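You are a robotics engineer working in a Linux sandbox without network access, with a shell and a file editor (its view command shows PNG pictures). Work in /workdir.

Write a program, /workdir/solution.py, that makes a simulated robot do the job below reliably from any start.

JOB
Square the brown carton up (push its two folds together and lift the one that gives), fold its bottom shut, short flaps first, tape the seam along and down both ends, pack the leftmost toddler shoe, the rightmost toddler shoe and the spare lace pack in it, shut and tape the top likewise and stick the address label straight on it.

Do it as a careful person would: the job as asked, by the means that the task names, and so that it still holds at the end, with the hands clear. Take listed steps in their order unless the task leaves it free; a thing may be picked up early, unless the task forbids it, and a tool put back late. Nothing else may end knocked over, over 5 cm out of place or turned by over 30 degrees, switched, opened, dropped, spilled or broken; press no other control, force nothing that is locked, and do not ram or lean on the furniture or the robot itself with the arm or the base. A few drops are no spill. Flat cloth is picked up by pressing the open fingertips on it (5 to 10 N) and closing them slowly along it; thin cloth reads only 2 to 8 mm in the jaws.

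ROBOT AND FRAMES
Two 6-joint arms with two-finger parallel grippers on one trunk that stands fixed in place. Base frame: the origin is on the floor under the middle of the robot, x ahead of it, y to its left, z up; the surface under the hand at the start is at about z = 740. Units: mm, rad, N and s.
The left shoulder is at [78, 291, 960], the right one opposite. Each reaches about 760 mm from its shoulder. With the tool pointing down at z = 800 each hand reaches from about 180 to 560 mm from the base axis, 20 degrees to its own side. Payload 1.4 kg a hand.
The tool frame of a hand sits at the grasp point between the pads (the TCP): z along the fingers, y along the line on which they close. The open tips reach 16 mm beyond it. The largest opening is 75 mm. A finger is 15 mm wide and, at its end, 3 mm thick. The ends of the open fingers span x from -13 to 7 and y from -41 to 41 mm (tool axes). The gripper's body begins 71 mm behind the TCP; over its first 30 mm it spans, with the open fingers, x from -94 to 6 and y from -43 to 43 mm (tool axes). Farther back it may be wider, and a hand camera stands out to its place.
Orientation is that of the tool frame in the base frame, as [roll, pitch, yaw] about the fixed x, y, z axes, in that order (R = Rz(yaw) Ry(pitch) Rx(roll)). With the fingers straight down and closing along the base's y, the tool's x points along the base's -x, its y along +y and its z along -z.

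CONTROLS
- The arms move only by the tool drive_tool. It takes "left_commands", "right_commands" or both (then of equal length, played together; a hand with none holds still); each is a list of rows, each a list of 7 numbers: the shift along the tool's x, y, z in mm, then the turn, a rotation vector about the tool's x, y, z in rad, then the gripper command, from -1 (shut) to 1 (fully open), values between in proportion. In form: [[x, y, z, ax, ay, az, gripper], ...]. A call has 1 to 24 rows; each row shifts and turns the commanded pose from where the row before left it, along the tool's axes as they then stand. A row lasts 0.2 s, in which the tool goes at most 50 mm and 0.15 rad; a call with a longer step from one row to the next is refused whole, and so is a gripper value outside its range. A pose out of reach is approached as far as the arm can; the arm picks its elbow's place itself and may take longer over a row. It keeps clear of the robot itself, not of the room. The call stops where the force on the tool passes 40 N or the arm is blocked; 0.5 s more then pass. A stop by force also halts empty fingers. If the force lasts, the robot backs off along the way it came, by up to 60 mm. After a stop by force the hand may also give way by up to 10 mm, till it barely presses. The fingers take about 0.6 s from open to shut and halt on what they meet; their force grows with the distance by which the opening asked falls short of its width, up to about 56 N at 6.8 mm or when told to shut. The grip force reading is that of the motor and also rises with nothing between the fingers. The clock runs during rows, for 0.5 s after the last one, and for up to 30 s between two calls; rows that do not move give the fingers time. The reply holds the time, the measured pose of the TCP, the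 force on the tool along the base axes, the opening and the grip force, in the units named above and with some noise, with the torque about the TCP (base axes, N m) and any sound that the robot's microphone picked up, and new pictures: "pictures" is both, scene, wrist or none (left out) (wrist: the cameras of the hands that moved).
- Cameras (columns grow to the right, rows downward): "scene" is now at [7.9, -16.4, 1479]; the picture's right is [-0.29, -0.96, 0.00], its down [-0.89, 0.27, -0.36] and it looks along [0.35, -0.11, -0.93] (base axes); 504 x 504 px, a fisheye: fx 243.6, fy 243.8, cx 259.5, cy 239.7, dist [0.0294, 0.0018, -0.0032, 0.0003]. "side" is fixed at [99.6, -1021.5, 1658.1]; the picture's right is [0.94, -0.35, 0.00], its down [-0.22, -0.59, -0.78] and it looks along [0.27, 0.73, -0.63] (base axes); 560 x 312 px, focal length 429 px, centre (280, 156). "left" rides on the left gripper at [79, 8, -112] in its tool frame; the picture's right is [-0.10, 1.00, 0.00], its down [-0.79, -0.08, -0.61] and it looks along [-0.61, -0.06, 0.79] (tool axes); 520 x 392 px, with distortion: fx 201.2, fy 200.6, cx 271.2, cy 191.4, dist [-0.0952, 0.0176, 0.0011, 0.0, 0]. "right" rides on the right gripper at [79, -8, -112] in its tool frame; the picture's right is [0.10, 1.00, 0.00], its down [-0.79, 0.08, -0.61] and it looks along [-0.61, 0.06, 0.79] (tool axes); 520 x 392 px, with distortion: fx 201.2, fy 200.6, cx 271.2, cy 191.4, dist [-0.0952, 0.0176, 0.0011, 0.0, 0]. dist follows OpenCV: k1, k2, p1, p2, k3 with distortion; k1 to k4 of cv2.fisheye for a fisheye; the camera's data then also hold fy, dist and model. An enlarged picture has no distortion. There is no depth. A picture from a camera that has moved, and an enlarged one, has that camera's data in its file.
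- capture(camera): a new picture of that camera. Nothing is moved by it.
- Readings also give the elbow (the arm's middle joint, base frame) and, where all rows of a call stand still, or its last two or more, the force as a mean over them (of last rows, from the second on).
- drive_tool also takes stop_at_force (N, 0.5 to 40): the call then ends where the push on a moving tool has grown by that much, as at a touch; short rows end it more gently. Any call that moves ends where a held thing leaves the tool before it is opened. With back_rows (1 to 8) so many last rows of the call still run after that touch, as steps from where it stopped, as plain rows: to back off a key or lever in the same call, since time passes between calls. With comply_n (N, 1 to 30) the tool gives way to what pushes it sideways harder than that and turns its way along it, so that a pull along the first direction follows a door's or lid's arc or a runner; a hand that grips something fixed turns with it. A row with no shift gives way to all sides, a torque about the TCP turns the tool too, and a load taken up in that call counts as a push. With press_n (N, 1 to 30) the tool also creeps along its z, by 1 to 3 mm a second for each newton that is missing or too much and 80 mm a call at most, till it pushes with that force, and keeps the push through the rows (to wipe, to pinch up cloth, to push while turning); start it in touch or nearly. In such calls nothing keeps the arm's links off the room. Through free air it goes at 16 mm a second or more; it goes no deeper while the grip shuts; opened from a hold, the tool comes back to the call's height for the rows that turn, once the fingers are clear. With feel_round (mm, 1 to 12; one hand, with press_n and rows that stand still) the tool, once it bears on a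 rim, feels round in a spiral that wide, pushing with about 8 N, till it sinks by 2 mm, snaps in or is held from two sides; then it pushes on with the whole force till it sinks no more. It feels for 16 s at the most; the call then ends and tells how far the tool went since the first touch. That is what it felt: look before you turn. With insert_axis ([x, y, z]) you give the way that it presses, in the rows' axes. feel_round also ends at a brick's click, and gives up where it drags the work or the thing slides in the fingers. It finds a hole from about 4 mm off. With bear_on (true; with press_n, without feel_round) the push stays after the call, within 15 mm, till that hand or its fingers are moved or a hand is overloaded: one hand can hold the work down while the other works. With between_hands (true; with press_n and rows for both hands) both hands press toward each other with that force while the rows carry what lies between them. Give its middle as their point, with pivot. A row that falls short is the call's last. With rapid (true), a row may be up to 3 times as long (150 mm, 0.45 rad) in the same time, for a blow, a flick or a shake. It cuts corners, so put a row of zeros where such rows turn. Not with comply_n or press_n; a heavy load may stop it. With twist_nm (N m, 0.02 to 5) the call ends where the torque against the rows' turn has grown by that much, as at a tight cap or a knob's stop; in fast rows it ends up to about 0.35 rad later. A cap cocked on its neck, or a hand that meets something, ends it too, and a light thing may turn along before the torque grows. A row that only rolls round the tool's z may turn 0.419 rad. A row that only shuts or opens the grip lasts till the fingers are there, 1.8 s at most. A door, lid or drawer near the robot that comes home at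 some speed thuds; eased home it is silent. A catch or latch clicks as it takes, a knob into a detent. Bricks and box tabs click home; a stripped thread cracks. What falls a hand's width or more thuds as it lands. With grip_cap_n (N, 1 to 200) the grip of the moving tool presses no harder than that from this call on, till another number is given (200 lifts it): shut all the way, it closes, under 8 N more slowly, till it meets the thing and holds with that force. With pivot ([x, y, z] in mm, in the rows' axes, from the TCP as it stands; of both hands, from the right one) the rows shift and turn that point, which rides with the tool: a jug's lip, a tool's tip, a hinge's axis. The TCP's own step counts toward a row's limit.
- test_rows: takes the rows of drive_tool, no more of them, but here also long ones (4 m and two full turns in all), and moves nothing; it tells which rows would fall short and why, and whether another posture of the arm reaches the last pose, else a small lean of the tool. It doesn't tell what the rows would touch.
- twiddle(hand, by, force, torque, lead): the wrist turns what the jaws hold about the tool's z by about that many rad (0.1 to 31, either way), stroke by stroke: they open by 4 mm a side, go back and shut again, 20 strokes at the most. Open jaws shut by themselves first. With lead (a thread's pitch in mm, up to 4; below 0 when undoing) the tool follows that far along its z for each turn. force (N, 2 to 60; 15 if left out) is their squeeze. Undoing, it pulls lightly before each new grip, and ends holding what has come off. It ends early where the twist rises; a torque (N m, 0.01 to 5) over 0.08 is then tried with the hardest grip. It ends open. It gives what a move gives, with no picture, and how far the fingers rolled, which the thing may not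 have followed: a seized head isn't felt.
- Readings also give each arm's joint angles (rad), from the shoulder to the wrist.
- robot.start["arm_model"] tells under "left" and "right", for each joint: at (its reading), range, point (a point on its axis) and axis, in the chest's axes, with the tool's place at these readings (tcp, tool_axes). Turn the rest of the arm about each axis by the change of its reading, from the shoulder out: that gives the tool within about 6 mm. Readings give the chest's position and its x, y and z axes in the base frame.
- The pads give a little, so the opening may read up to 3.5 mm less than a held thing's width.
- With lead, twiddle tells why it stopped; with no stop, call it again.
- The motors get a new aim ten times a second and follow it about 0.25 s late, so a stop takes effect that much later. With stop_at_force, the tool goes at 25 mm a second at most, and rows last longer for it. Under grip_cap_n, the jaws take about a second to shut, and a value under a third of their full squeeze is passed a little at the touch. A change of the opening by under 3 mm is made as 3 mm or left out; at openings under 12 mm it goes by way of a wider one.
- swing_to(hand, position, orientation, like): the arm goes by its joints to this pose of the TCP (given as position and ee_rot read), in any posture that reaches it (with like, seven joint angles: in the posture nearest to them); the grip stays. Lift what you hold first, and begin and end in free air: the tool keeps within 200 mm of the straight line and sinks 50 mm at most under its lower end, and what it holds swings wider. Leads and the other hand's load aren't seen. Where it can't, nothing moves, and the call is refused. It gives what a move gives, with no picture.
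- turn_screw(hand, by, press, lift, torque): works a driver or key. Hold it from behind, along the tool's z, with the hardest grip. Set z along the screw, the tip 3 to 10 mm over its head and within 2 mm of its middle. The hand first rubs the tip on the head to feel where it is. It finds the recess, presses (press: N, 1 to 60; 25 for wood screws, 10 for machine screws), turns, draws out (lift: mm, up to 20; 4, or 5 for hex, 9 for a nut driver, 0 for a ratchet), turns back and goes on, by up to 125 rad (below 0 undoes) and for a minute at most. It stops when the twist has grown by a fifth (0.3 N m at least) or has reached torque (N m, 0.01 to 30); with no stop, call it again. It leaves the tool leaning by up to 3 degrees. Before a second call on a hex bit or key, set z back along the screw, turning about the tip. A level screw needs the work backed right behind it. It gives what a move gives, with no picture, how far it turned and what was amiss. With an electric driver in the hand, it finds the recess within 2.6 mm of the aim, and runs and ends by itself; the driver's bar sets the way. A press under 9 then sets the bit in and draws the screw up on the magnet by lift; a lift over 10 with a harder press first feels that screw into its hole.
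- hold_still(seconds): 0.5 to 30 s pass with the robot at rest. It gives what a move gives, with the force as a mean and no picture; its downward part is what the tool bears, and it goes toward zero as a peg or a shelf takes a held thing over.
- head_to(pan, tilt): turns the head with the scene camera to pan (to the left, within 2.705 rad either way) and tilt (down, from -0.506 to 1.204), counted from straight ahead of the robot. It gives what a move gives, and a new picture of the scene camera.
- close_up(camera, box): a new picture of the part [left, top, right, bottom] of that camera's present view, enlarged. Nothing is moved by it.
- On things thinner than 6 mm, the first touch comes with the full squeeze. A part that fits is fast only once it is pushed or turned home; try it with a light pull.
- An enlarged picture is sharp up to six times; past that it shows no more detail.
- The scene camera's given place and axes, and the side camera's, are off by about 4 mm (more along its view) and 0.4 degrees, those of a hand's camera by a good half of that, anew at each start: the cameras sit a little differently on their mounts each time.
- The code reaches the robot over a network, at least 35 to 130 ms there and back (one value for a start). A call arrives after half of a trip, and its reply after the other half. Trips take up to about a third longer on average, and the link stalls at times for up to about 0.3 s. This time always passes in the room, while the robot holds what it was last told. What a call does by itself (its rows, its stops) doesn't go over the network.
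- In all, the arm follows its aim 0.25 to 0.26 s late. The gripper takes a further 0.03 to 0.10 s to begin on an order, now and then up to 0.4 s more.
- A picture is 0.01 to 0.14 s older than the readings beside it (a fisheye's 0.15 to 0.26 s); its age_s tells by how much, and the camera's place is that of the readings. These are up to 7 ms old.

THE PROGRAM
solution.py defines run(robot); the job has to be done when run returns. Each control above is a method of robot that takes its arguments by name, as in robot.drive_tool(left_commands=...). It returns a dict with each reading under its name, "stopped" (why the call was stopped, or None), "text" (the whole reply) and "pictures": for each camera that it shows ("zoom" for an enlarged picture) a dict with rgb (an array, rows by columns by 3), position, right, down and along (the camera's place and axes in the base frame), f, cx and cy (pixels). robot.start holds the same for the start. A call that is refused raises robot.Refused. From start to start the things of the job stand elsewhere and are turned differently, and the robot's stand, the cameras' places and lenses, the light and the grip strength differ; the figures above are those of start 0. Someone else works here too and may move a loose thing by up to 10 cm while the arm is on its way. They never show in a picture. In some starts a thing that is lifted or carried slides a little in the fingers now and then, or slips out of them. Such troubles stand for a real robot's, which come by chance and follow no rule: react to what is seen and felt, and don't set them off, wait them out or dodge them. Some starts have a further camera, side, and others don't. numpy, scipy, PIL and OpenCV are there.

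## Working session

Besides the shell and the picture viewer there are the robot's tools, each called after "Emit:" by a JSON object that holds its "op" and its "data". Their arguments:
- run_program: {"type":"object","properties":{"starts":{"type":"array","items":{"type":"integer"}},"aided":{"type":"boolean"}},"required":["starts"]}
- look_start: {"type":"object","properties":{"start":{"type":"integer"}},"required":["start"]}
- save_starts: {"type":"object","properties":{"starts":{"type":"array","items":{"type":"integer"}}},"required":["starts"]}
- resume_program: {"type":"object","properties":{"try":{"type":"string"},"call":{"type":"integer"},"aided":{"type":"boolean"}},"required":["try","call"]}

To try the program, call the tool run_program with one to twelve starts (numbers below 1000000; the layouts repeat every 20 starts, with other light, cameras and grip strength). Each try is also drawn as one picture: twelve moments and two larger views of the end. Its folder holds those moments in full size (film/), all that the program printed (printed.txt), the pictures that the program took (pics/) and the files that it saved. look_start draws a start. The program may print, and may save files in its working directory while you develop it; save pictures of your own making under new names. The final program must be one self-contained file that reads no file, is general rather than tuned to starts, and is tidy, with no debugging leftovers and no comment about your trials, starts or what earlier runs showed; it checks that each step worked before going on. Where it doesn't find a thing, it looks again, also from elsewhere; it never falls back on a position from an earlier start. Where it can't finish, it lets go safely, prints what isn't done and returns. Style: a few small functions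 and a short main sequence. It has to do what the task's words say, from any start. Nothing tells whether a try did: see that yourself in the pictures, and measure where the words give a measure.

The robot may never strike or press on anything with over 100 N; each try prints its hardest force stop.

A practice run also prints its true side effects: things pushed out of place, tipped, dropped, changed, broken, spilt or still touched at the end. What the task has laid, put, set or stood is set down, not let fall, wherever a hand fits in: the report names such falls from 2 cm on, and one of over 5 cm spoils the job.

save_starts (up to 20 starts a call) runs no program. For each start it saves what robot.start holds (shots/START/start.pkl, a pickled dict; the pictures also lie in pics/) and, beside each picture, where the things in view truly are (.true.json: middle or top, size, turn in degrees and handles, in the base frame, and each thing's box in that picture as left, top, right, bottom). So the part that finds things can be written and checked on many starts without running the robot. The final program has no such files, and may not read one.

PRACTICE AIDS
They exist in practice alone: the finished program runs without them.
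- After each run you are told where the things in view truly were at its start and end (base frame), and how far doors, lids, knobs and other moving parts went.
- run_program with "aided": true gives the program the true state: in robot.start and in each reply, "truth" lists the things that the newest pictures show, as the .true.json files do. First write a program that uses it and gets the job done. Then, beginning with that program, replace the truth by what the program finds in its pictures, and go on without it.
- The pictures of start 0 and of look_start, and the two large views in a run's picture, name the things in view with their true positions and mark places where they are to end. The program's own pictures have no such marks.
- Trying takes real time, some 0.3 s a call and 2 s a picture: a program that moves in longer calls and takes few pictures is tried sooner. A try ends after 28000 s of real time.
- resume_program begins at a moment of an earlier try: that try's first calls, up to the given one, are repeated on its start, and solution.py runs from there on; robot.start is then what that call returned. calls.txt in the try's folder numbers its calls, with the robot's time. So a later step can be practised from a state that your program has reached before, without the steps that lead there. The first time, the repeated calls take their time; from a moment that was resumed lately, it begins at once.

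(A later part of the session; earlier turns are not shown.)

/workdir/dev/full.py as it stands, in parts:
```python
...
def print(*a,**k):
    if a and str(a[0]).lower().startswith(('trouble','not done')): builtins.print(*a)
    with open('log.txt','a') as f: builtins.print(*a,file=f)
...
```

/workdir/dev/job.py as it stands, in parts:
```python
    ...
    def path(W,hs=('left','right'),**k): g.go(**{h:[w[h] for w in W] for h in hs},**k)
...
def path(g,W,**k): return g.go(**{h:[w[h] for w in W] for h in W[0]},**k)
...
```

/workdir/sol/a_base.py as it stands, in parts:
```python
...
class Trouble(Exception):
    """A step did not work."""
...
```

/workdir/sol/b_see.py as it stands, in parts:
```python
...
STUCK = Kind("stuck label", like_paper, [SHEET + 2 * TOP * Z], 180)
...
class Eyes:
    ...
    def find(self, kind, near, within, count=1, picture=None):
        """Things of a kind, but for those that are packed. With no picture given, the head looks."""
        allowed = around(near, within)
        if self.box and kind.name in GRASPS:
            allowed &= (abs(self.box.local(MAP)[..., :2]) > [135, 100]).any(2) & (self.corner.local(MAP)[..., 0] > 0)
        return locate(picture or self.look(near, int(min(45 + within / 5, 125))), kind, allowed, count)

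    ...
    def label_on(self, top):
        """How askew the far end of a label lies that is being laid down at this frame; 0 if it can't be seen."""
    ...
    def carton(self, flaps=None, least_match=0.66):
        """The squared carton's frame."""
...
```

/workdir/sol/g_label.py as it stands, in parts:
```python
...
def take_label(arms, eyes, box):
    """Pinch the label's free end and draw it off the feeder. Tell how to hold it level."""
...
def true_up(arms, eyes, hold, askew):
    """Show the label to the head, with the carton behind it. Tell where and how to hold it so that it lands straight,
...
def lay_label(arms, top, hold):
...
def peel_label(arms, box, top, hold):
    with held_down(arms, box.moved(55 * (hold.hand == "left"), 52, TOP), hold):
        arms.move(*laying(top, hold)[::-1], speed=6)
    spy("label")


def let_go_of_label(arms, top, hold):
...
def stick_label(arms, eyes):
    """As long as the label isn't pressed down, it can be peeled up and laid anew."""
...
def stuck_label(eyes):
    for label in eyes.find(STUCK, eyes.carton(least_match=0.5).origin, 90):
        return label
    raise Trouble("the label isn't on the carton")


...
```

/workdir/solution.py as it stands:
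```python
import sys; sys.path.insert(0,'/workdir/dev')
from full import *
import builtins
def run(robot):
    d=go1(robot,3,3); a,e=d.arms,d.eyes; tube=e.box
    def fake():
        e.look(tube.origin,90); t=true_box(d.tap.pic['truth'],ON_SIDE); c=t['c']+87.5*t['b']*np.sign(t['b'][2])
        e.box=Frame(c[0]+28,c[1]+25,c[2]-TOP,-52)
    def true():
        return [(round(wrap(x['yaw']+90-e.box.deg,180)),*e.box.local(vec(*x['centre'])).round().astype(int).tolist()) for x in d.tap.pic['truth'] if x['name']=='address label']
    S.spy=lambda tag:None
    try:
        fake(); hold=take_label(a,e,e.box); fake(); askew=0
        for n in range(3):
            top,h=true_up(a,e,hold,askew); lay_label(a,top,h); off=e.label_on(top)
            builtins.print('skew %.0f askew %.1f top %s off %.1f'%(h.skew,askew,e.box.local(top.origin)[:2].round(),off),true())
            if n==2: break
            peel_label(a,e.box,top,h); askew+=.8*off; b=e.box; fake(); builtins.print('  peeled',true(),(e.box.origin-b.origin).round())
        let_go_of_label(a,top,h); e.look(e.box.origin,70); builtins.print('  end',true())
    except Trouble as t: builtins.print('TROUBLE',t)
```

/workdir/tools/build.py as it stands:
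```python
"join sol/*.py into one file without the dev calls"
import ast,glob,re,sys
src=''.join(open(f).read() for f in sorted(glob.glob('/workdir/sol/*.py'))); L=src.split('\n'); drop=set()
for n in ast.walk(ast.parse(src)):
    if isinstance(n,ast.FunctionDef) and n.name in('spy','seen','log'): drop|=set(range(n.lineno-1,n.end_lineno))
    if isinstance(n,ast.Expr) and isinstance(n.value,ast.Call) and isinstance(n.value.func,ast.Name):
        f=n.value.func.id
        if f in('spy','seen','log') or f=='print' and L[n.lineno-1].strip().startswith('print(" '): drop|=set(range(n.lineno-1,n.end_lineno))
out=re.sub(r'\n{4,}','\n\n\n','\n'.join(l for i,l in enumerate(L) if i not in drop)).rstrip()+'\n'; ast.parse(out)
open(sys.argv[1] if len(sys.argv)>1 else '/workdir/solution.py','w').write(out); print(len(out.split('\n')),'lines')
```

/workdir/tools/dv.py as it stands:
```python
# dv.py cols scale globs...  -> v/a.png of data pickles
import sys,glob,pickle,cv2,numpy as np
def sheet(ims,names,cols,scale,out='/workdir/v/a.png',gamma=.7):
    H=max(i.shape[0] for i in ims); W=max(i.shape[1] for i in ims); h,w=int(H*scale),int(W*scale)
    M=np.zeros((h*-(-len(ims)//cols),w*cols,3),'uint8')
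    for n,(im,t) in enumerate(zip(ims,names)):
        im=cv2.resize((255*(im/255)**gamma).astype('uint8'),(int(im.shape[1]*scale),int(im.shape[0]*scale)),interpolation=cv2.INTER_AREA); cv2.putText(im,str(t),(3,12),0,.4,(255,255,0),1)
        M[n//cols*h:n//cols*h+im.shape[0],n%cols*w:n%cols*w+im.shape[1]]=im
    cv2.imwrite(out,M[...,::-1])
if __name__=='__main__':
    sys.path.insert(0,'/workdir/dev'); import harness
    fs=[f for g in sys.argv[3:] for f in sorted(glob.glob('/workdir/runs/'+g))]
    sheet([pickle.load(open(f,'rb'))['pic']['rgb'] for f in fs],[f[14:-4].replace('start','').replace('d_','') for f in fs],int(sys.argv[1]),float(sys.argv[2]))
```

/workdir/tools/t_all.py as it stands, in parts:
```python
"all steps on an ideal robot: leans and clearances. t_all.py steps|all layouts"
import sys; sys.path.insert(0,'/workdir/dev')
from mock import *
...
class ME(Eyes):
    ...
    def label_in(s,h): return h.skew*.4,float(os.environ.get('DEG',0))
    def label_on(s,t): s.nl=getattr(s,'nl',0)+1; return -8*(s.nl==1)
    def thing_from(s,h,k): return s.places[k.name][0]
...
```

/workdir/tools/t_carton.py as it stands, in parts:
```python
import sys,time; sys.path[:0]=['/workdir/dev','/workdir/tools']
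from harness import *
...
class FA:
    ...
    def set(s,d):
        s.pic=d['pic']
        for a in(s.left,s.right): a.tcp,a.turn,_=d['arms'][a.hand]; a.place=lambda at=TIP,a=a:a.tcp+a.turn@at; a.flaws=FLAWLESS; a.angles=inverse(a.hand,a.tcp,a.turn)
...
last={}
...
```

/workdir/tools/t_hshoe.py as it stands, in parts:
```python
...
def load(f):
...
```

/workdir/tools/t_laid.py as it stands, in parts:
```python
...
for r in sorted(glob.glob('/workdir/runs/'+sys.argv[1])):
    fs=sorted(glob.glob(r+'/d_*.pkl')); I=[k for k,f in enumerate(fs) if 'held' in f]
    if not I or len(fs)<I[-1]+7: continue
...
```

Emit:
{"op": "run_program", "data": {"starts": [309,329,409,312,412], "aided": true}}

```text
start 309: the program ran to its end; ended at 323 s after 152 calls; force stops 0; side effects: parcel label is still touched; shoe carton back bottom is still touched; picture: runs/126_start309/film.png
truly, at the start (base frame, mm): toddler shoe middle [691.0, -25.0, 771.0], turned -150.0 degrees; brown carton inside top [324.0, -48.0, 828.0], turned -142.0 degrees; toddler shoe middle [583.0, -84.0, 771.0], turned -173.0 degrees; spare lace pack middle [580.0, 84.0, 754.0], turned -132.0 degrees; address label middle [711.0, -232.0, 815.0], turned -180.0 degrees; brown carton back top flap middle [277.0, -262.0, 752.0], turned to 0.0 degrees (shut 90.0, open 0.0); brown carton left bottom flap middle [323.0, 10.0, 749.0], turned to 0.0 degrees (shut 90.0, open 0.0); brown carton front bottom flap middle [293.0, -9.0, 742.0], turned to 0.0 degrees (shut 90.0, open 0.0); brown carton back wall middle [219.0, -188.0, 752.0], turned to 178.0 degrees (shut 90.0, open 0.0); brown carton front top flap middle [410.0, -156.0, 742.0], turned to 0.0 degrees (shut 90.0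, open 0.0); brown carton left top flap middle [435.0, -131.0, 749.0], turned to 0.0 degrees (shut 90.0, open 0.0); brown carton left wall middle [379.0, -61.0, 749.0], turned to 2.0 degrees (shut 90.0, open 0.0); brown carton back bottom flap middle [160.0, -115.0, 752.0], turned to 0.0 degrees (shut 90.0, open 0.0); red tape gun middle [248.0, -510.0, 769.0], turned 21.0 degrees; label feeder middle [711.0, -258.0, 777.0], turned -180.0 degrees
truly, at the end (base frame, mm): brown carton middle [308.0, -42.0, 753.0], turned -95.0 degrees; toddler shoe middle [691.0, -25.0, 771.0], turned -150.0 degrees; brown carton inside top [270.0, -37.0, 843.0], turned -95.0 degrees; toddler shoe middle [583.0, -84.0, 771.0], turned -173.0 degrees; spare lace pack middle [580.0, 84.0, 754.0], turned -132.0 degrees; address label middle [304.0, -201.0, 842.0], turned -135.0 degrees; brown carton back wall middle [302.0, -190.0, 839.0], turned to 152.5 degrees (shut 90.0, open 0.0); brown carton back top flap middle [394.0, -198.0, 827.0], turned to 7.2 degrees (shut 90.0, open 0.0); brown carton back bottom flap middle [209.0, -183.0, 849.0], turned to -3.9 degrees (shut 90.0, open 0.0); brown carton right wall middle [295.0, -237.0, 798.0], turned to 27.5 degrees (shut 90.0, open 0.0); brown carton right top flap middle [384.0, -246.0, 788.0], turned to -4.9 degrees (shut 90.0, open 0.0); brown carton right bottom flap middle [206.0, -229.0, 805.0], turned to 1.3 degrees (shut 90.0, open 0.0); brown carton front top flap middle [401.0, -50.0, 747.0], turned to 1.4 degrees (shut 90.0, open 0.0); brown carton left wall middle [315.0, 4.0, 795.0], turned to 27.5 degrees (shut 90.0, open 0.0); brown carton left top flap middle [404.0, -3.0, 788.0], turned to -0.0 degrees (shut 90.0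, open 0.0); brown carton front bottom flap middle [214.0, -34.0, 761.0], turned to 0.9 degrees (shut 90.0, open 0.0)
truly, parts that move: brown carton back top flap turns from 90 (shut) to 0 (open) degrees: 0 at the start, 0 to 33.1 on the way, 7.2 at the end; brown carton left bottom flap turns from 90 (shut) to 0 (open) degrees: 0 at the start, 0 to 0.6 on the way, 0.3 at the end; brown carton front bottom flap turns from 90 (shut) to 0 (open) degrees: 0 at the start, -0.2 to 0.9 on the way, 0.9 at the end; brown carton back wall turns from 90 (shut) to 0 (open) degrees: 178 at the start, 45 to 178 on the way, 152.5 at the end; brown carton front top flap turns from 90 (shut) to 0 (open) degrees: 0 at the start, 0 to 4.5 on the way, 1.4 at the end; brown carton left top flap turns from 90 (shut) to 0 (open) degrees: 0 at the start, 0 to 1.5 on the way, -0 at the end; brown carton left wall turns from 90 (shut) to 0 (open) degrees: 2 at the start, 2 to 135 on the way, 27.5 at the end; brown carton back bottom flap turns from 90 (shut) to 0 (open) degrees: 0 at the start, -3.9 to 0 on the way, -3.9 at the end
skew 50 askew 0.0 top [  4. -45.] off -0.1 [(0, 19, -35, 71)]
  peeled [(8, 73, 11, 166)] [-56.  -0. -10.]
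skew 46 askew -0.1 top [  4. -48.] off -4.8 [(-4, 18, -39, 72)]
  peeled [(5, 73, -45, 168)] [-14.  31. -14.]
skew 48 askew -3.9 top [  5. -48.] off 1.9 [(1, 19, -38, 71)]
TROUBLE an arm fell short

start 329: the program ran to its end; ended at 342 s after 159 calls; force stops 0; side effects: none; picture: runs/126_start329/film.png
truly, at the start (base frame, mm): toddler shoe middle [691.0, -25.0, 771.0], turned -150.0 degrees; brown carton inside top [324.0, -48.0, 828.0], turned -142.0 degrees; toddler shoe middle [583.0, -84.0, 771.0], turned -173.0 degrees; spare lace pack middle [580.0, 84.0, 754.0], turned -132.0 degrees; address label middle [711.0, -232.0, 815.0], turned -180.0 degrees; brown carton back wall middle [219.0, -188.0, 752.0], turned to 178.0 degrees (shut 90.0, open 0.0); brown carton left bottom flap middle [323.0, 10.0, 749.0], turned to 0.0 degrees (shut 90.0, open 0.0); brown carton back top flap middle [277.0, -262.0, 752.0], turned to 0.0 degrees (shut 90.0, open 0.0); brown carton left wall middle [379.0, -61.0, 749.0], turned to 2.0 degrees (shut 90.0, open 0.0); brown carton front top flap middle [410.0, -156.0, 742.0], turned to 0.0 degrees (shut 90.0, open 0.0); brown carton front bottom flap middle [293.0, -9.0, 742.0], turned to 0.0 degrees (shut 90.0, open 0.0); brown carton back bottom flap middle [160.0, -115.0, 752.0], turned to 0.0 degrees (shut 90.0, open 0.0); brown carton left top flap middle [435.0, -131.0, 749.0], turned to 0.0 degrees (shut 90.0, open 0.0); red tape gun middle [248.0, -510.0, 769.0], turned 21.0 degrees
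truly, at the end (base frame, mm): brown carton middle [335.0, -45.0, 743.0], turned -98.0 degrees; toddler shoe middle [691.0, -25.0, 771.0], turned -150.0 degrees; brown carton inside top [289.0, -39.0, 829.0], turned -98.0 degrees; toddler shoe middle [583.0, -84.0, 771.0], turned -173.0 degrees; spare lace pack middle [580.0, 84.0, 754.0], turned -132.0 degrees; address label middle [341.0, -184.0, 826.0], turned -144.0 degrees; red tape gun middle [248.0, -510.0, 769.0], turned 21.0 degrees; brown carton left bottom flap middle [251.0, 12.0, 783.0], turned to -0.1 degrees (shut 90.0, open 0.0); brown carton right bottom flap middle [218.0, -227.0, 780.0], turned to 0.0 degrees (shut 90.0, open 0.0); brown carton back bottom flap middle [220.0, -182.0, 822.0], turned to -0.0 degrees (shut 90.0, open 0.0); brown carton right wall middle [307.0, -240.0, 782.0], turned to 27.0 degrees (shut 90.0, open 0.0); brown carton left wall middle [340.0, 0.0, 785.0], turned to 27.0 degrees (shut 90.0, open 0.0); shoe wipe middle [-85.0, -610.0, 747.0], its own corners [[-87.0, -600.0, 749.0], [-91.0, -610.0, 744.0], [-84.0, -622.0, 746.0], [-79.0, -615.0, 741.0]], 49% lying open; brown carton back wall middle [313.0, -195.0, 824.0], turned to 153.0 degrees (shut 90.0, open 0.0); brown carton right top flap middle [396.0, -253.0, 780.0], turned to -3.7 degrees (shut 90.0, open 0.0); brown carton front bottom flap middle [242.0, -32.0, 742.0], turned to 1.1 degrees (shut 90.0, open 0.0)
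truly, parts that move: brown carton back wall turns from 90 (shut) to 0 (open) degrees: 178 at the start, 45 to 178 on the way, 153 at the end; brown carton left bottom flap turns from 90 (shut) to 0 (open) degrees: 0 at the start, -0.1 to 2.3 on the way, -0.1 at the end; brown carton back top flap turns from 90 (shut) to 0 (open) degrees: 0 at the start, 0 to 23.8 on the way, 5.8 at the end; brown carton left wall turns from 90 (shut) to 0 (open) degrees: 2 at the start, 2 to 135 on the way, 27 at the end; brown carton front top flap turns from 90 (shut) to 0 (open) degrees: 0 at the start, 0 to 1.3 on the way, 1.2 at the end; brown carton front bottom flap turns from 90 (shut) to 0 (open) degrees: 0 at the start, -2 to 1.3 on the way, 1.1 at the end; brown carton back bottom flap turns from 90 (shut) to 0 (open) degrees: 0 at the start, 0 to 0 on the way, -0 at the end; brown carton left top flap turns from 90 (shut) to 0 (open) degrees: 0 at the start, -0.6 to 0.2 on the way, -0.6 at the end
skew 54 askew 0.0 top [  4. -49.] off -2.0 [(-2, 19, -36, 70)]
  peeled [(7, -2, 13, 170)] [-13. -62. -15.]
skew 55 askew -1.6 top [  4. -50.] off 2.5 [(1, 17, -35, 72)]
  peeled [(8, 82, -28, 190)] [-32.  31. -38.]
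skew 53 askew 0.4 top [ 16. -26.] off 3.8 [(0, 31, -13, 65)]
  end [(-2, -10, -16, 18)]

start 409: the program ran to its end; ended at 316 s after 152 calls; force stops 0; side effects: parcel label is still touched; shoe carton back is still touched; picture: runs/126_start409/film.png
truly, at the start (base frame, mm): toddler shoe middle [691.0, -25.0, 771.0], turned -150.0 degrees; brown carton inside top [324.0, -48.0, 828.0], turned -142.0 degrees; toddler shoe middle [583.0, -84.0, 771.0], turned -173.0 degrees; spare lace pack middle [580.0, 84.0, 754.0], turned -132.0 degrees; address label middle [711.0, -232.0, 815.0], turned -180.0 degrees; brown carton back wall middle [219.0, -188.0, 752.0], turned to 178.0 degrees (shut 90.0, open 0.0); brown carton left bottom flap middle [323.0, 10.0, 749.0], turned to 0.0 degrees (shut 90.0, open 0.0); brown carton back top flap middle [277.0, -262.0, 752.0], turned to 0.0 degrees (shut 90.0, open 0.0); brown carton left wall middle [379.0, -61.0, 749.0], turned to 2.0 degrees (shut 90.0, open 0.0); brown carton front top flap middle [410.0, -156.0, 742.0], turned to 0.0 degrees (shut 90.0, open 0.0); brown carton front bottom flap middle [293.0, -9.0, 742.0], turned to 0.0 degrees (shut 90.0, open 0.0); brown carton back bottom flap middle [160.0, -115.0, 752.0], turned to 0.0 degrees (shut 90.0, open 0.0); brown carton left top flap middle [435.0, -131.0, 749.0], turned to 0.0 degrees (shut 90.0, open 0.0); red tape gun middle [248.0, -510.0, 769.0], turned 21.0 degrees
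truly, at the end (base frame, mm): brown carton middle [331.0, -54.0, 743.0], turned -97.0 degrees; toddler shoe middle [691.0, -25.0, 771.0], turned -150.0 degrees; brown carton inside top [285.0, -48.0, 829.0], turned -97.0 degrees; toddler shoe middle [583.0, -84.0, 771.0], turned -173.0 degrees; spare lace pack middle [580.0, 84.0, 754.0], turned -132.0 degrees; address label middle [276.0, -199.0, 846.0], turned -153.0 degrees; brown carton back wall middle [310.0, -214.0, 800.0], turned to 161.9 degrees (shut 90.0, open 0.0); brown carton back top flap middle [403.0, -226.0, 798.0], turned to 5.3 degrees (shut 90.0, open 0.0); brown carton back bottom flap middle [217.0, -203.0, 799.0], turned to -1.1 degrees (shut 90.0, open 0.0); brown carton right top flap middle [395.0, -266.0, 769.0], turned to -3.9 degrees (shut 90.0, open 0.0); brown carton right bottom flap middle [217.0, -243.0, 768.0], turned to 0.2 degrees (shut 90.0, open 0.0); brown carton front top flap middle [424.0, -66.0, 746.0], turned to 0.6 degrees (shut 90.0, open 0.0); brown carton left wall middle [336.0, -15.0, 773.0], turned to 18.1 degrees (shut 90.0, open 0.0); brown carton front bottom flap middle [238.0, -42.0, 742.0], turned to 1.0 degrees (shut 90.0, open 0.0); brown carton left top flap middle [425.0, -26.0, 775.0], turned to 0.3 degrees (shut 90.0, open 0.0); brown carton left bottom flap middle [246.0, -3.0, 772.0], turned to -0.1 degrees (shut 90.0, open 0.0)
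truly, parts that move: brown carton back wall turns from 90 (shut) to 0 (open) degrees: 178 at the start, 45 to 178 on the way, 161.9 at the end; brown carton left bottom flap turns from 90 (shut) to 0 (open) degrees: 0 at the start, -0.1 to 1.8 on the way, -0.1 at the end; brown carton back top flap turns from 90 (shut) to 0 (open) degrees: 0 at the start, 0 to 29.7 on the way, 5.3 at the end; brown carton left wall turns from 90 (shut) to 0 (open) degrees: 2 at the start, 2 to 135 on the way, 18.1 at the end; brown carton front top flap turns from 90 (shut) to 0 (open) degrees: 0 at the start, 0 to 4.4 on the way, 0.6 at the end; brown carton front bottom flap turns from 90 (shut) to 0 (open) degrees: 0 at the start, -1.5 to 1 on the way, 1 at the end; brown carton back bottom flap turns from 90 (shut) to 0 (open) degrees: 0 at the start, -1.1 to 1 on the way, -1.1 at the end; brown carton left top flap turns from 90 (shut) to 0 (open) degrees: 0 at the start, -0.2 to 1.3 on the way, 0.3 at the end
skew 48 askew 0.0 top [  4. -49.] off -0.0 [(-1, 17, -32, 72)]
  peeled [(7, 41, 15, 176)] [-39. -24. -19.]
skew 47 askew 0.0 top [  4. -52.] off 2.3 [(-1, 18, -36, 72)]
  peeled [(6, 81, -36, 185)] [-25.  37. -30.]
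skew 46 askew 1.8 top [  3. -53.] off -3.5 [(-5, 20, -41, 70)]
TROUBLE an arm fell short

start 312: the program ran to its end; ended at 246 s after 128 calls; force stops 0; side effects: shoe carton left top is still touched; shoe carton back top is still touched; picture: runs/126_start312/film.png
truly, at the start (base frame, mm): toddler shoe middle [754.0, 61.0, 771.0], turned -154.0 degrees; brown carton inside top [477.0, -117.0, 828.0], turned -149.0 degrees; toddler shoe middle [647.0, -16.0, 771.0], turned -147.0 degrees; spare lace pack middle [623.0, 146.0, 754.0], turned -81.0 degrees; address label middle [765.0, -127.0, 815.0], turned -135.0 degrees; brown carton back bottom flap middle [306.0, -163.0, 752.0], turned to 0.0 degrees (shut 90.0, open 0.0); brown carton right bottom flap middle [278.0, -184.0, 745.0], turned to -0.0 degrees (shut 90.0, open 0.0); brown carton back wall middle [354.0, -243.0, 752.0], turned to 178.0 degrees (shut 90.0, open 0.0); brown carton front bottom flap middle [451.0, -75.0, 742.0], turned to 0.0 degrees (shut 90.0, open 0.0); brown carton back top flap middle [403.0, -324.0, 752.0], turned to 0.0 degrees (shut 90.0, open 0.0); brown carton left bottom flap middle [483.0, -60.0, 749.0], turned to 0.0 degrees (shut 90.0, open 0.0); brown carton left wall middle [530.0, -137.0, 749.0], turned to 2.0 degrees (shut 90.0, open 0.0); brown carton front top flap middle [548.0, -236.0, 742.0], turned to 0.0 degrees (shut 90.0, open 0.0); red tape gun middle [231.0, -458.0, 769.0], turned 11.0 degrees; brown carton left top flap middle [576.0, -214.0, 749.0], turned to 0.0 degrees (shut 90.0, open 0.0)
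truly, at the end (base frame, mm): toddler shoe middle [754.0, 61.0, 771.0], turned -154.0 degrees; brown carton inside top [351.0, -78.0, 830.0], turned -95.0 degrees; toddler shoe middle [647.0, -16.0, 771.0], turned -147.0 degrees; spare lace pack middle [623.0, 146.0, 754.0], turned -81.0 degrees; address label middle [412.0, -162.0, 886.0], turned -151.0 degrees; brown carton left top flap middle [491.0, -17.0, 814.0], turned to -1.3 degrees (shut 90.0, open 0.0); brown carton back top flap middle [481.0, -189.0, 879.0], turned to 5.3 degrees (shut 90.0, open 0.0); brown carton back wall middle [387.0, -181.0, 884.0], turned to 126.0 degrees (shut 90.0, open 0.0); brown carton left wall middle [401.0, -10.0, 814.0], turned to 54.0 degrees (shut 90.0, open 0.0); brown carton front top flap middle [488.0, -90.0, 742.0], turned to 1.3 degrees (shut 90.0, open 0.0); brown carton back bottom flap middle [294.0, -173.0, 885.0], turned to 0.0 degrees (shut 90.0, open 0.0); brown carton left bottom flap middle [311.0, -3.0, 815.0], turned to 0.3 degrees (shut 90.0, open 0.0); brown carton right top flap middle [470.0, -261.0, 810.0], turned to -1.5 degrees (shut 90.0, open 0.0); brown carton right wall middle [381.0, -253.0, 812.0], turned to 54.0 degrees (shut 90.0, open 0.0); brown carton right bottom flap middle [291.0, -245.0, 813.0], turned to -0.0 degrees (shut 90.0, open 0.0); brown carton front bottom flap middle [301.0, -74.0, 743.0], turned to 0.0 degrees (shut 90.0, open 0.0)
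truly, parts that move: brown carton back bottom flap turns from 90 (shut) to 0 (open) degrees: 0 at the start, 0 to 0 on the way, 0 at the end; brown carton right bottom flap turns from 90 (shut) to 0 (open) degrees: -0 at the start, -0 to -0 on the way, -0 at the end; brown carton back wall turns from 90 (shut) to 0 (open) degrees: 178 at the start, 45 to 178 on the way, 126 at the end; brown carton front bottom flap turns from 90 (shut) to 0 (open) degrees: 0 at the start, 0 to 0 on the way, 0 at the end; brown carton back top flap turns from 90 (shut) to 0 (open) degrees: 0 at the start, 0 to 16.3 on the way, 5.3 at the end; brown carton left bottom flap turns from 90 (shut) to 0 (open) degrees: 0 at the start, 0 to 0.4 on the way, 0.3 at the end; brown carton left wall turns from 90 (shut) to 0 (open) degrees: 2 at the start, 2 to 135 on the way, 54 at the end; brown carton front top flap turns from 90 (shut) to 0 (open) degrees: 0 at the start, 0 to 1.3 on the way, 1.3 at the end
skew 42 askew 0.0 top [  4. -50.] off 0.5 [(-3, 13, -38, 70)]
TROUBLE stopped in row 19 (right hand): the held thing left the tool; the commanded pose is now the measured one

start 412: the program ran to its end; ended at 341 s after 173 calls; force stops 0; side effects: parcel label is still touched; picture: runs/126_start412/film.png
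truly, at the start (base frame, mm): toddler shoe middle [754.0, 61.0, 771.0], turned -154.0 degrees; brown carton inside top [477.0, -117.0, 828.0], turned -149.0 degrees; toddler shoe middle [647.0, -16.0, 771.0], turned -147.0 degrees; spare lace pack middle [623.0, 146.0, 754.0], turned -81.0 degrees; address label middle [765.0, -127.0, 815.0], turned -135.0 degrees; brown carton back wall middle [354.0, -243.0, 752.0], turned to 178.0 degrees (shut 90.0, open 0.0); brown carton back bottom flap middle [306.0, -163.0, 752.0], turned to 0.0 degrees (shut 90.0, open 0.0); brown carton right bottom flap middle [278.0, -184.0, 745.0], turned to -0.0 degrees (shut 90.0, open 0.0); brown carton back top flap middle [403.0, -324.0, 752.0], turned to 0.0 degrees (shut 90.0, open 0.0); brown carton front bottom flap middle [451.0, -75.0, 742.0], turned to 0.0 degrees (shut 90.0, open 0.0); brown carton left wall middle [530.0, -137.0, 749.0], turned to 2.0 degrees (shut 90.0, open 0.0); brown carton left bottom flap middle [483.0, -60.0, 749.0], turned to 0.0 degrees (shut 90.0, open 0.0); brown carton front top flap middle [548.0, -236.0, 742.0], turned to 0.0 degrees (shut 90.0, open 0.0); brown carton left top flap middle [576.0, -214.0, 749.0], turned to 0.0 degrees (shut 90.0, open 0.0); red tape gun middle [231.0, -458.0, 769.0], turned 11.0 degrees; carton leaflet middle [622.0, -501.0, 873.0], turned -150.0 degrees
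truly, at the end (base frame, mm): brown carton middle [344.0, -119.0, 742.0], turned -100.0 degrees; toddler shoe middle [754.0, 61.0, 771.0], turned -154.0 degrees; brown carton inside top [300.0, -111.0, 828.0], turned -100.0 degrees; toddler shoe middle [647.0, -16.0, 771.0], turned -147.0 degrees; spare lace pack middle [623.0, 146.0, 754.0], turned -81.0 degrees; address label middle [166.0, -516.0, 991.0], turned 146.0 degrees; red tape gun middle [231.0, -458.0, 769.0], turned 11.0 degrees; brown carton right bottom flap middle [231.0, -250.0, 824.0], turned to -0.0 degrees (shut 90.0, open 0.0); brown carton right wall middle [320.0, -265.0, 824.0], turned to 72.0 degrees (shut 90.0, open 0.0); shoe wipe middle [-50.0, -538.0, 747.0], its own corners [[-51.0, -528.0, 749.0], [-56.0, -539.0, 744.0], [-48.0, -550.0, 746.0], [-44.0, -543.0, 741.0]], 49% lying open; brown carton back bottom flap middle [243.0, -155.0, 907.0], turned to 0.0 degrees (shut 90.0, open 0.0); brown carton left bottom flap middle [272.0, -10.0, 825.0], turned to 0.3 degrees (shut 90.0, open 0.0); brown carton back wall middle [336.0, -170.0, 907.0], turned to 108.0 degrees (shut 90.0, open 0.0); brown carton right top flap middle [408.0, -280.0, 824.0], turned to -1.3 degrees (shut 90.0, open 0.0); yellow tub middle [-21.0, -700.0, 767.0], turned -58.0 degrees; brown carton left wall middle [360.0, -24.0, 825.0], turned to 72.0 degrees (shut 90.0, open 0.0)
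truly, parts that move: brown carton back wall turns from 90 (shut) to 0 (open) degrees: 178 at the start, 45 to 178 on the way, 108 at the end; brown carton back bottom flap turns from 90 (shut) to 0 (open) degrees: 0 at the start, 0 to 0 on the way, 0 at the end; brown carton right bottom flap turns from 90 (shut) to 0 (open) degrees: -0 at the start, -0 to -0 on the way, -0 at the end; brown carton back top flap turns from 90 (shut) to 0 (open) degrees: 0 at the start, 0 to 21.2 on the way, 7.7 at the end; brown carton front bottom flap turns from 90 (shut) to 0 (open) degrees: 0 at the start, 0 to 0.2 on the way, 0.2 at the end; brown carton left wall turns from 90 (shut) to 0 (open) degrees: 2 at the start, 2 to 135 on the way, 72 at the end; brown carton left bottom flap turns from 90 (shut) to 0 (open) degrees: 0 at the start, 0 to 0.4 on the way, 0.3 at the end; brown carton front top flap turns from 90 (shut) to 0 (open) degrees: 0 at the start, 0 to 2.2 on the way, 1.2 at the end
skew 37 askew 0.0 top [  4. -47.] off -1.1 [(-2, 8, -34, 71)]
  peeled [(-1, -6, 14, 172)] [-16. -56. -13.]
skew 39 askew -0.9 top [  4. -53.] off 1.8 [(1, 11, -40, 71)]
  peeled [(4, 31, -35, 96)] [-14.   1.  60.]
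skew 40 askew 0.5 top [  4. -49.] off 0.0 [(0, -10, -35, 45)]
  end [(-72, 139, -409, 83)]
```

```bash
cd /workdir; for s in 309 409 312 412; do echo $s; grep '!' runs/126_start$s/log.txt | tail -4 | cut -c1-200; done; python3 tools/dv.py 5 0.62 '126_start312/d_*held*' '126_start412/d_*held*' '126_start309/d_*held*'
```

```text
309
   ! 150 right hand out of reach, approached as far as the arm can: row 1 (row 1: the arm would meet the robot's body; short by 8.0 mm and 0.07 rad)
   ! 151 right hand out of reach, approached as far as the arm can: row 1 (row 1: the arm would meet the robot's body; short by 12.0 mm and 0.105 rad)
   ! 152 right hand out of reach, approached as far as the arm can: row 1 (row 1: the arm would meet the robot's body; short by 10.0 mm and 0.087 rad)
409
   ! 149 right hand out of reach, approached as far as the arm can: row 1 (row 1: the arm would meet the robot's body; short by 4.0 mm and 0.017 rad)
   ! 150 right hand out of reach, approached as far as the arm can: row 1 (row 1: the arm would meet the robot's body; short by 4.0 mm and 0.017 rad)
   ! 151 right hand out of reach, approached as far as the arm can: row 1 (row 1: the arm would meet the robot's body; short by 16.0 mm and 0.122 rad)
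   ! 152 right hand out of reach, approached as far as the arm can: row 1 (row 1: the arm would meet the robot's body; short by 16.0 mm and 0.105 rad)
312
   ! 128 stopped in row 19 (right hand): the held thing left the tool; the commanded pose is now the measured one
412
```

View /workdir/v/a.png

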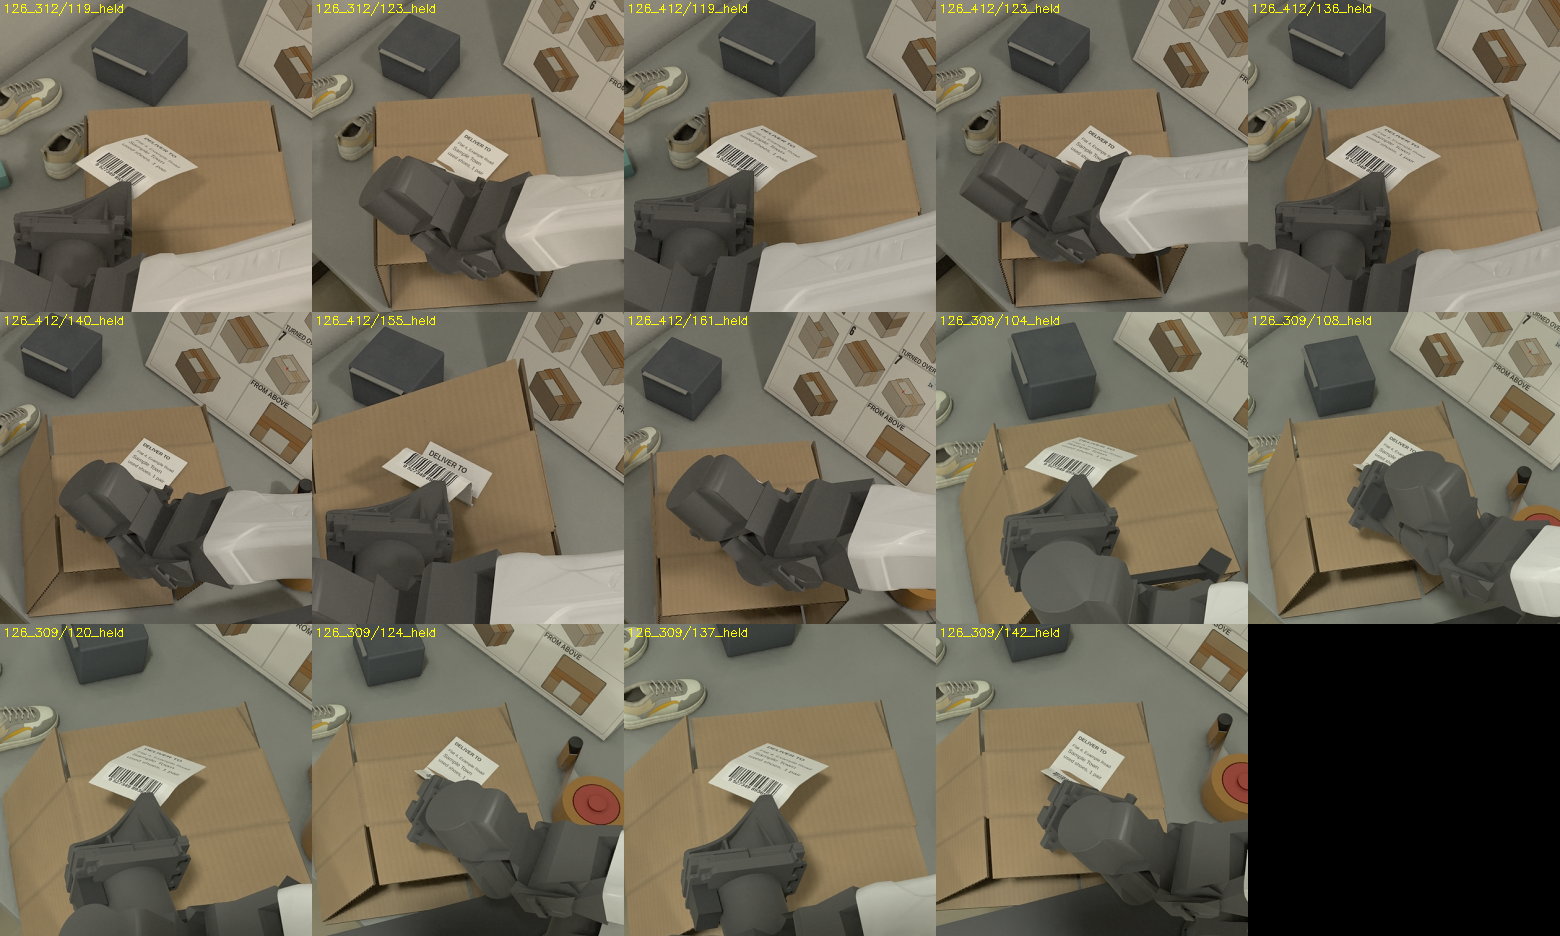

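```bash
cd /workdir; tools/e <<'E'
fn(G,'stick_label','''def stick_label(arms, eyes):
    """As long as the label isn't pressed down, it can be peeled up and laid anew."""
    if eyes.failures:
        with suppress(Trouble):
            return stuck_label(eyes)
    hold = take_label(arms, eyes, eyes.carton(SHUT))
    askew = -2 * (hold.hand == "right")       # held by a corner, it hangs twisted
    for may_peel in (True, False, False):
        top, turned = true_up(arms, eyes, hold, askew)
        lay_label(arms, top, turned)
        off = may_peel and eyes.label_on(top)
        if abs(off) > 7:
            peel_label(arms, eyes.box, top, turned)
            askew += 0.8 * off
        else:
            let_go_of_label(arms, top, turned)
            with suppress(Trouble):
                return stuck_label(eyes)
    raise Trouble("the label doesn't stay on the carton")
''')
E
sed -n 215,232p sol/b_see.py
cat > tools/t_stuck.py <<'E'
import sys; sys.path[:0]=['/workdir/dev','/workdir/tools']
from t_carton import *
o=[]
for r in sorted(glob.glob('/workdir/runs/11[45]_*')):
    fs=sorted(glob.glob(r+'/d_*.pkl')); I=[k for k,f in enumerate(fs) if 'held' in f]
    if not I: continue
    box=pickle.load(open(fs[I[0]],'rb'))['F'][2]; d=pickle.load(open([f for f in fs[:I[0]] if 'box' in f][-1],'rb'))
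    A=FA(r); e=Eyes(A); A.set(d); e.box=box; last.clear(); o.append((len(e.find(STUCK,box.origin,90)),round(float(last.get('m',0)),2)))
print(o)
E
(python3 tools/t_stuck.py; python3 tools/t_all.py all 9 13 1 3 4 7 )> /tmp/o1 2>&1 & python3 tools/t_all.py all 12 2 10 11 15 18 5; wait; cat /tmp/o1
```

```text
lint done
        del rough[thing]
        fits = [picture.fit(kind.looks, lambda x, y, deg: placed(kind, Frame(x, y, TABLE, deg)), vec(*thing.origin[:2], thing.deg + turn),
                            vec(10, 10, 6), besides=placed(kind, *rough, *found)) for turn in ((-20, 0, 20) if kind is SHOE else [0])]
        (x, y, deg), match = max(fits, key=lambda fit: fit[1])
        thing = Frame(x, y, TABLE, deg)
        shown = min(np.average(picture.judge(kind.looks) > 0, weights=picture.cover([p]) + 1e-9) for p in placed(kind, thing))
        seen(kind.name, picture, thing, score, match * (shown > 0.33))
        if score * match > 0.38 and shown > 0.33:
            found.append(thing)
    return found


def fit_carton(picture, guess, flaps, turns=(0,)):
    """A frame for the carton, with its shear, its flaps' angles and how well it matches."""
    height = guess.origin[2]

    def shape(x, y, deg, shear=0, *angles):
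        return Frame(x, y, height, deg).at(carton_shape(height, shear, angles or flaps))
12/2 ownbody-r -18@1 | 12/3 (396,-170,740,-95) lean-l 13@0 | 12/11 owncam-r -12@0 | 12/12 fetch fetch g0/44/4             lean-l 24@0 | 12/13  g0/44/4             lean-l 9@0 | 12/14  g0/40/3             lean-l 14@0 | 12/17 lean-r 9@5 | 12/20 (430,-180,794,-48)('right', 60, -90, 36, 10)             owncam-r -14@34 lean-r 9@28 lean-l 11@11 | 
2/3 (316,-298,740,-90) owncam-r 5@0 lean-r 10@27 | 2/9 mast 0@19 | 2/10 owncam-r 5@0 ownbody-r 4@1 lean-l 11@6 | 2/11 owncam-r -14@0 lean-r 15@0 | 2/12  g0/36/3   lean-l 13@7 | 2/13  g0/44/3   lean-l 14@7 | 2/14  g0/40/3   lean-l 8@13 | 2/20 (390,-235,794,-55)('left', -15, 90, 0, 15)   | 
10/3 (316,-66,740,-90) r-gun 2@9 | 10/4 owncam-l 2@0 | 10/12  g0/28/3           | 10/13  g0/28/3           | 10/14  g0/32/3           | 10/20 (425,-85,794,-44)('left', 0, 90, 0, 15)           lean-r 8@11 | 
11/3 (324,-290,740,-90) lean-r 10@27 | 11/11 owncam-r -13@0 | 11/12  g0/44/3            lean-l 11@6 | 11/13  g0/36/3            lean-l 10@6 | 11/14  g0/25/4            lean-l 19@13 | 11/20 (410,-210,794,-51)('left', 0, 90, 0, 15)            hands 0@15 | 
15/3 (340,-162,740,-90) | 15/11 owncam-r -11@0 | 15/12  g0/28/3                | 15/13  g0/28/3                | 15/14  g0/40/3                | 15/19 lean-r 9@24 | 15/20 (415,-150,794,-48)('left', -30, 90, 0, 15)                | 
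18/3 (316,-98,740,-90) l-shoe -16@13 | 18/4 owncam-l 5@0 | 18/9 lean-r 21@21 | 18/12  g0/28/3                   | 18/13  g0/28/3                   | 18/14  g0/40/3                   | 18/19 lean-r 21@28 | 18/20 (425,-85,794,-44)('left', 0, 90, 0, 15)                   lean-r 8@11 | 
5/3 (316,-330,740,-90) lean-l 10@12 lean-r 10@27 | 5/9 mast 0@19 lean-r 8@22 | 5/12  g0/36/3      lean-l 13@7 | 5/13  g0/28/4      lean-l 15@13 | 5/14  g0/40/3      lean-l 8@13 | 5/19 lean-r 8@29 | 5/20 (390,-235,794,-55)('left', -15, 90, 0, 15)      | 
[(0, 0.58), (0, 0.61), (0, 0.6), (0, 0.6), (0, 0.52), (0, 0.63), (0, 0.56), (0, 0.57), (0, 0.59), (0, 0.54), (0, 0.61), (0, 0.57), (0, 0.53), (0, 0.59), (0, 0.62), (0, 0.53), (0, 0.58), (0, 0.58), (0, 0.62)]
9/2 ownbody-r -18@1 | 9/3 (380,-218,740,-95) owncam-r -8@0 | 9/11 owncam-r -13@0 | 9/12 fetch g0/44/5          lean-l 10@15 | 9/13  g0/44/6          lean-l 13@0 | 9/14  g0/40/3          lean-l 13@0 | 9/20 (430,-180,794,-48)('right', 60, -90, 36, 10)          owncam-r -14@34 lean-r 13@5 lean-l 11@11 | 
13/3 (332,-122,740,-90) | 13/4 owncam-l 7@0 lean-l 9@0 | 13/9 lean-r 11@21 | 13/12  g0/20/3              lean-l 10@13 | 13/13  g0/28/3              | 13/14  g0/4/8              lean-l 30@13 | 13/19 lean-r 11@29 | 13/20 (430,-180,794,-48)('left', 0, 90, 0, 15)              hands -5@17 | 
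1/3 (388,-218,740,-90) | 1/11 owncam-r -12@0 | 1/12  g0/28/3  lean-l 8@13 | 1/13  g0/28/3  lean-l 8@13 | 1/14  g0/44/3  | 1/20 (430,-180,794,-48)('left', 15, -90, 0, 15)  hands -27@17 lean-l 13@5 | 
3/3 (340,-130,740,-90) | 3/12  g0/28/3    lean-l 8@13 | 3/13  g0/28/3    lean-l 8@13 | 3/14  g0/40/3    | 3/19 lean-r 9@24 | 3/20 (415,-150,794,-48)('left', -15, 90, 0, 15)    | 
4/3 (324,-234,740,-90) owncam-r 5@0 | 4/12  g0/36/3     lean-l 9@0 | 4/13  g0/28/3     lean-l 10@0 | 4/14  g0/25/4     lean-l 16@13 | 4/20 (430,-180,794,-48)('left', 0, 90, 0, 15)     hands -5@17 | 
7/3 (324,-218,740,-90) | 7/12  g0/28/3        lean-l 8@13 | 7/13  g0/28/3        lean-l 8@13 | 7/14  g0/44/4        | 7/20 (430,-180,794,-48)('left', 0, 90, 0, 15)        hands -5@17 | 
```

```bash
cd /workdir; sed -i "s/return -8\*(s.nl==1)/return -8*(s.nl==int(os.environ.get('PEEL',0)))/" tools/t_all.py; python3 tools/t_all.py 20 1 4 9 > /tmp/o1 & python3 tools/t_all.py 20 12 15 6; wait; cat /tmp/o1; python3 tools/build.py && cp solution.py dev/built_127.py && cp -r sol dev/sol_127 && wc -l solution.py && python3 -c "
import solution; print(solution.run)"; diff dev/built_121.py solution.py
```

```text
12/20 (430,-180,794,-48)('right', 60, -90, 36, 10)             owncam-r -15@21 lean-r 8@21 lean-l 11@11 | 
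15/20 (415,-150,794,-48)('left', -30, 90, 0, 15)                | 
6/20 (410,-210,794,-51)('left', -30, -90, 0, 34)       | 
1/20 (430,-180,794,-48)('left', 15, -90, 0, 15)  lean-l 13@5 | 
4/20 (430,-180,794,-48)('left', 0, 90, 0, 15)     | 
9/20 (430,-180,794,-48)('right', 60, -90, 36, 10)          owncam-r -15@21 lean-r 13@5 lean-l 11@11 | 
1920 lines
1919 solution.py
<function run at 0x7f8290696340>
4c4
< from contextlib import suppress
---
> from contextlib import contextmanager, suppress
24a25,28
> class Shortfall(Trouble):
>     """An arm stopped short of its goal, at a limit of its own."""
> 
> 
126c130
< LOW = vec(-2.58, -1.53, 0.40, -1.53, 0.04, -2.05)
---
> LOW = vec(-2.58, -1.53, 0.48, -1.53, 0.04, -2.05)
236c240
<         self.opening, self.joints = reply[self.hand + "_grip_width"], reply[self.hand + "_joint angles"]
---
>         self.opening, self.elbow = reply[self.hand + "_grip_width"], reply[self.hand + "_joint angles"][3]
317,318c321,334
<                     self[hand].restart()
<                 raise Trouble(reply["stopped"] or "an arm fell short")
---
>                     self.recover(hand)
>                 raise Trouble(reply["stopped"]) if reply["stopped"] else Shortfall("an arm fell short")
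> 
>     def swing(self, hand, q):
>         tcp, turn = forward(hand, q)[:2]
>         self.call("swing_to", hand=hand, position=tcp.tolist(), like=np.insert(q, 2, 0).tolist(),
>                   orientation=Rotation.from_matrix(turn).as_euler("xyz").tolist())
> 
>     def recover(self, hand):
>         """Go on from where an arm has stopped. An elbow that has gone past straight is swung back first."""
>         if self[hand].elbow < FOREARM_BEND + 0.05:
>             with suppress(Trouble):
>                 self.swing(hand, np.clip(self[hand].angles + vec(0, -0.3, 0.55, -0.25, 0, 0), LOW, HIGH))
>         self[hand].restart()
323d338
<             tcp, turn = forward(hand, self[hand].told)[:2]
325,326c340
<                 self.call("swing_to", hand=hand, position=tcp.tolist(), like=list(self[hand].joints),
<                           orientation=Rotation.from_matrix(turn).as_euler("xyz").tolist())
---
>                 self.swing(hand, self[hand].told)
790a805,812
>     def label_on(self, top):
>         """How askew the far end of a label lies that is being laid down at this frame; 0 if it can't be seen."""
>         picture, near_end = self.look(top.origin, 70), top.at(block(-150, 5, -130, 130, 0, 25))
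>         card = picture.cover([self.box.at(block(-116, 116, -83, 83, TOP, TOP))])
>         fit, match = picture.fit(lambda p: like_paper(p) * card, lambda x, y, deg: [top.moved(x, y, 0).turned(deg).at(SHEET - 45 * X)],
>                                  vec(48, 0, 0), vec(8, 10, 4), trust=3, besides=[near_end])
>         return (top.deg + fit[2] - self.box.deg) * (match > 0.55)
> 
1085c1107
< def turn_on_end(arms, eyes):
---
> def swing_round(arms, eyes):
1101,1103d1122
<     arms.move(axle(1, None, 0), axle(1, None, 0, 10), axle(1, 245, 0, 25), speed=8)
<     arms.move(axle(1, 290, 0, 40))
<     rest_hands(arms)
1104a1124,1131
>     arms.move(axle(1, None, 0), axle(1, None, 0, 10), axle(0.9, 245, 0, 25), speed=8)
>     arms.move(axle(0.7, 290, 0, 40))
> 
> 
> def turn_on_end(arms, eyes):
>     if eyes.box.origin[2] == ON_FLAPS:
>         swing_round(arms, eyes)
>     rest_hands(arms)
1457c1484,1485
<         self.arms.move(self.goal(x, z, pitch, push, 0, yaw), speed=speed)
---
>         with suppress(Shortfall):       # the gun can't leave before the tape is cut
>             self.arms.move(self.goal(x, z, pitch, push, 0, yaw), speed=speed)
1476a1505,1506
>         if abs(off) > 23 + 7 * eyes.failures:
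>             raise Trouble("the tape gun has turned in the fingers")
1729,1730c1759,1768
< def true_up(arms, eyes, hold):
<     """Show the label to the head, with the carton behind it. Tell where and how to hold it so that it lands straight."""
---
> def laying(top, hold):
>     """The hand's way down: the label's hanging end touches down, and the rest is laid after it."""
>     ahead = 1.8 * (hold.pitch - 38)       # the steeper it hangs, the nearer to the hand its end comes down
>     return [at_label(top, hold, x + ahead * min(1, (up - 15) / 70), up, 0)
>             for x, up in ((-9, 140), (-9, 112), (-10, 76), (-20, 54), (-30, 32), (-36, 15))]
> 
> 
> def true_up(arms, eyes, hold, askew):
>     """Show the label to the head, with the carton behind it. Tell where and how to hold it so that it lands straight,
>     though it tends to land askew by so much, and so that the arm has room."""
1734,1735c1772,1774
<     top = eyes.box.moved(0, -41 - aside + (hold.skew - deg) / 6, TOP)
<     return top, hold._replace(skew=hold.skew - deg, pitch=38 + abs(hold.skew) / 6)
---
>     hold = hold._replace(skew=hold.skew - deg, pitch=38 + abs(hold.skew) / 6)
>     tops = [eyes.box.moved(off / 2, off - 41, TOP).turned(-askew).moved(0, hold.skew / 6 - aside, 0) for off in range(0, 33, 8)]
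>     return min(tops[hold.hand == "right":], key=lambda top: max(1, lean(hold.hand, laying(top, hold)[-1][hold.hand]))), hold
1745c1784,1792
<     """Let the hanging end touch down, lay the rest after it, and hold it down while the finger comes off."""
---
>     above, hanging, *down = laying(top, hold)
>     arms.travel(above, 20)
>     arms.settle(hanging, speed=10)
>     arms.move(*down, speed=6)
> 
> 
> @contextmanager
> def held_down(arms, top, hold):
>     """The hand without the label keeps a fingertip on the carton meanwhile."""
1747,1750d1793
<     ahead = 1.8 * (hold.pitch - 38)       # the steeper it hangs, the nearer to the hand its end comes down
<     arms.travel(at_label(top, hold, ahead - 9, 140, 0), 20)
<     arms.settle(at_label(top, hold, ahead - 9, 112), speed=10)
<     arms.move(*[at_label(top, hold, x + ahead * (up - 15) / 70, up) for x, up in ((-10, 76), (-20, 54), (-30, 32), (-36, 15))], speed=6)
1754,1756c1797
<     arms.move(at_label(top, hold, -38, 20, 14), speed=4, wait=2)
<     arms.move(at_label(top, hold, -45, 20, back=10), at_label(top, hold, -52, 28, back=42), speed=5)
<     arms.move(at_label(top.moved(0, 30 * SIDE[hold.hand], 0), hold, -52, 60, back=50))
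---
>     yield
1757a1799,1811
>     rest_hands(arms, [other])
> 
> 
> def peel_label(arms, box, top, hold):
>     with held_down(arms, box.moved(55 * (hold.hand == "left"), 52, TOP), hold):
>         arms.move(*laying(top, hold)[::-1], speed=6)
> 
> 
> def let_go_of_label(arms, top, hold):
>     with held_down(arms, top, hold):
>         arms.move(at_label(top, hold, -38, 20, 14), speed=4, wait=2)
>         arms.move(at_label(top, hold, -45, 20, back=10), at_label(top, hold, -52, 28, back=42), speed=5)
>         arms.move(at_label(top.moved(0, 30 * SIDE[hold.hand], 0), hold, -52, 60, back=50))
1762,1764c1816,1817
<     hold = take_label(arms, eyes, eyes.carton(SHUT))
<     for _ in range(2):
<         lay_label(arms, *true_up(arms, eyes, hold))
---
>     """As long as the label isn't pressed down, it can be peeled up and laid anew."""
>     if eyes.failures:
1766a1820,1832
>     hold = take_label(arms, eyes, eyes.carton(SHUT))
>     askew = -2 * (hold.hand == "right")       # held by a corner, it hangs twisted
>     for may_peel in (True, False, False):
>         top, turned = true_up(arms, eyes, hold, askew)
>         lay_label(arms, top, turned)
>         off = may_peel and eyes.label_on(top)
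>         if abs(off) > 7:
>             peel_label(arms, eyes.box, top, turned)
>             askew += 0.8 * off
>         else:
>             let_go_of_label(arms, top, turned)
>             with suppress(Trouble):
>                 return stuck_label(eyes)
```

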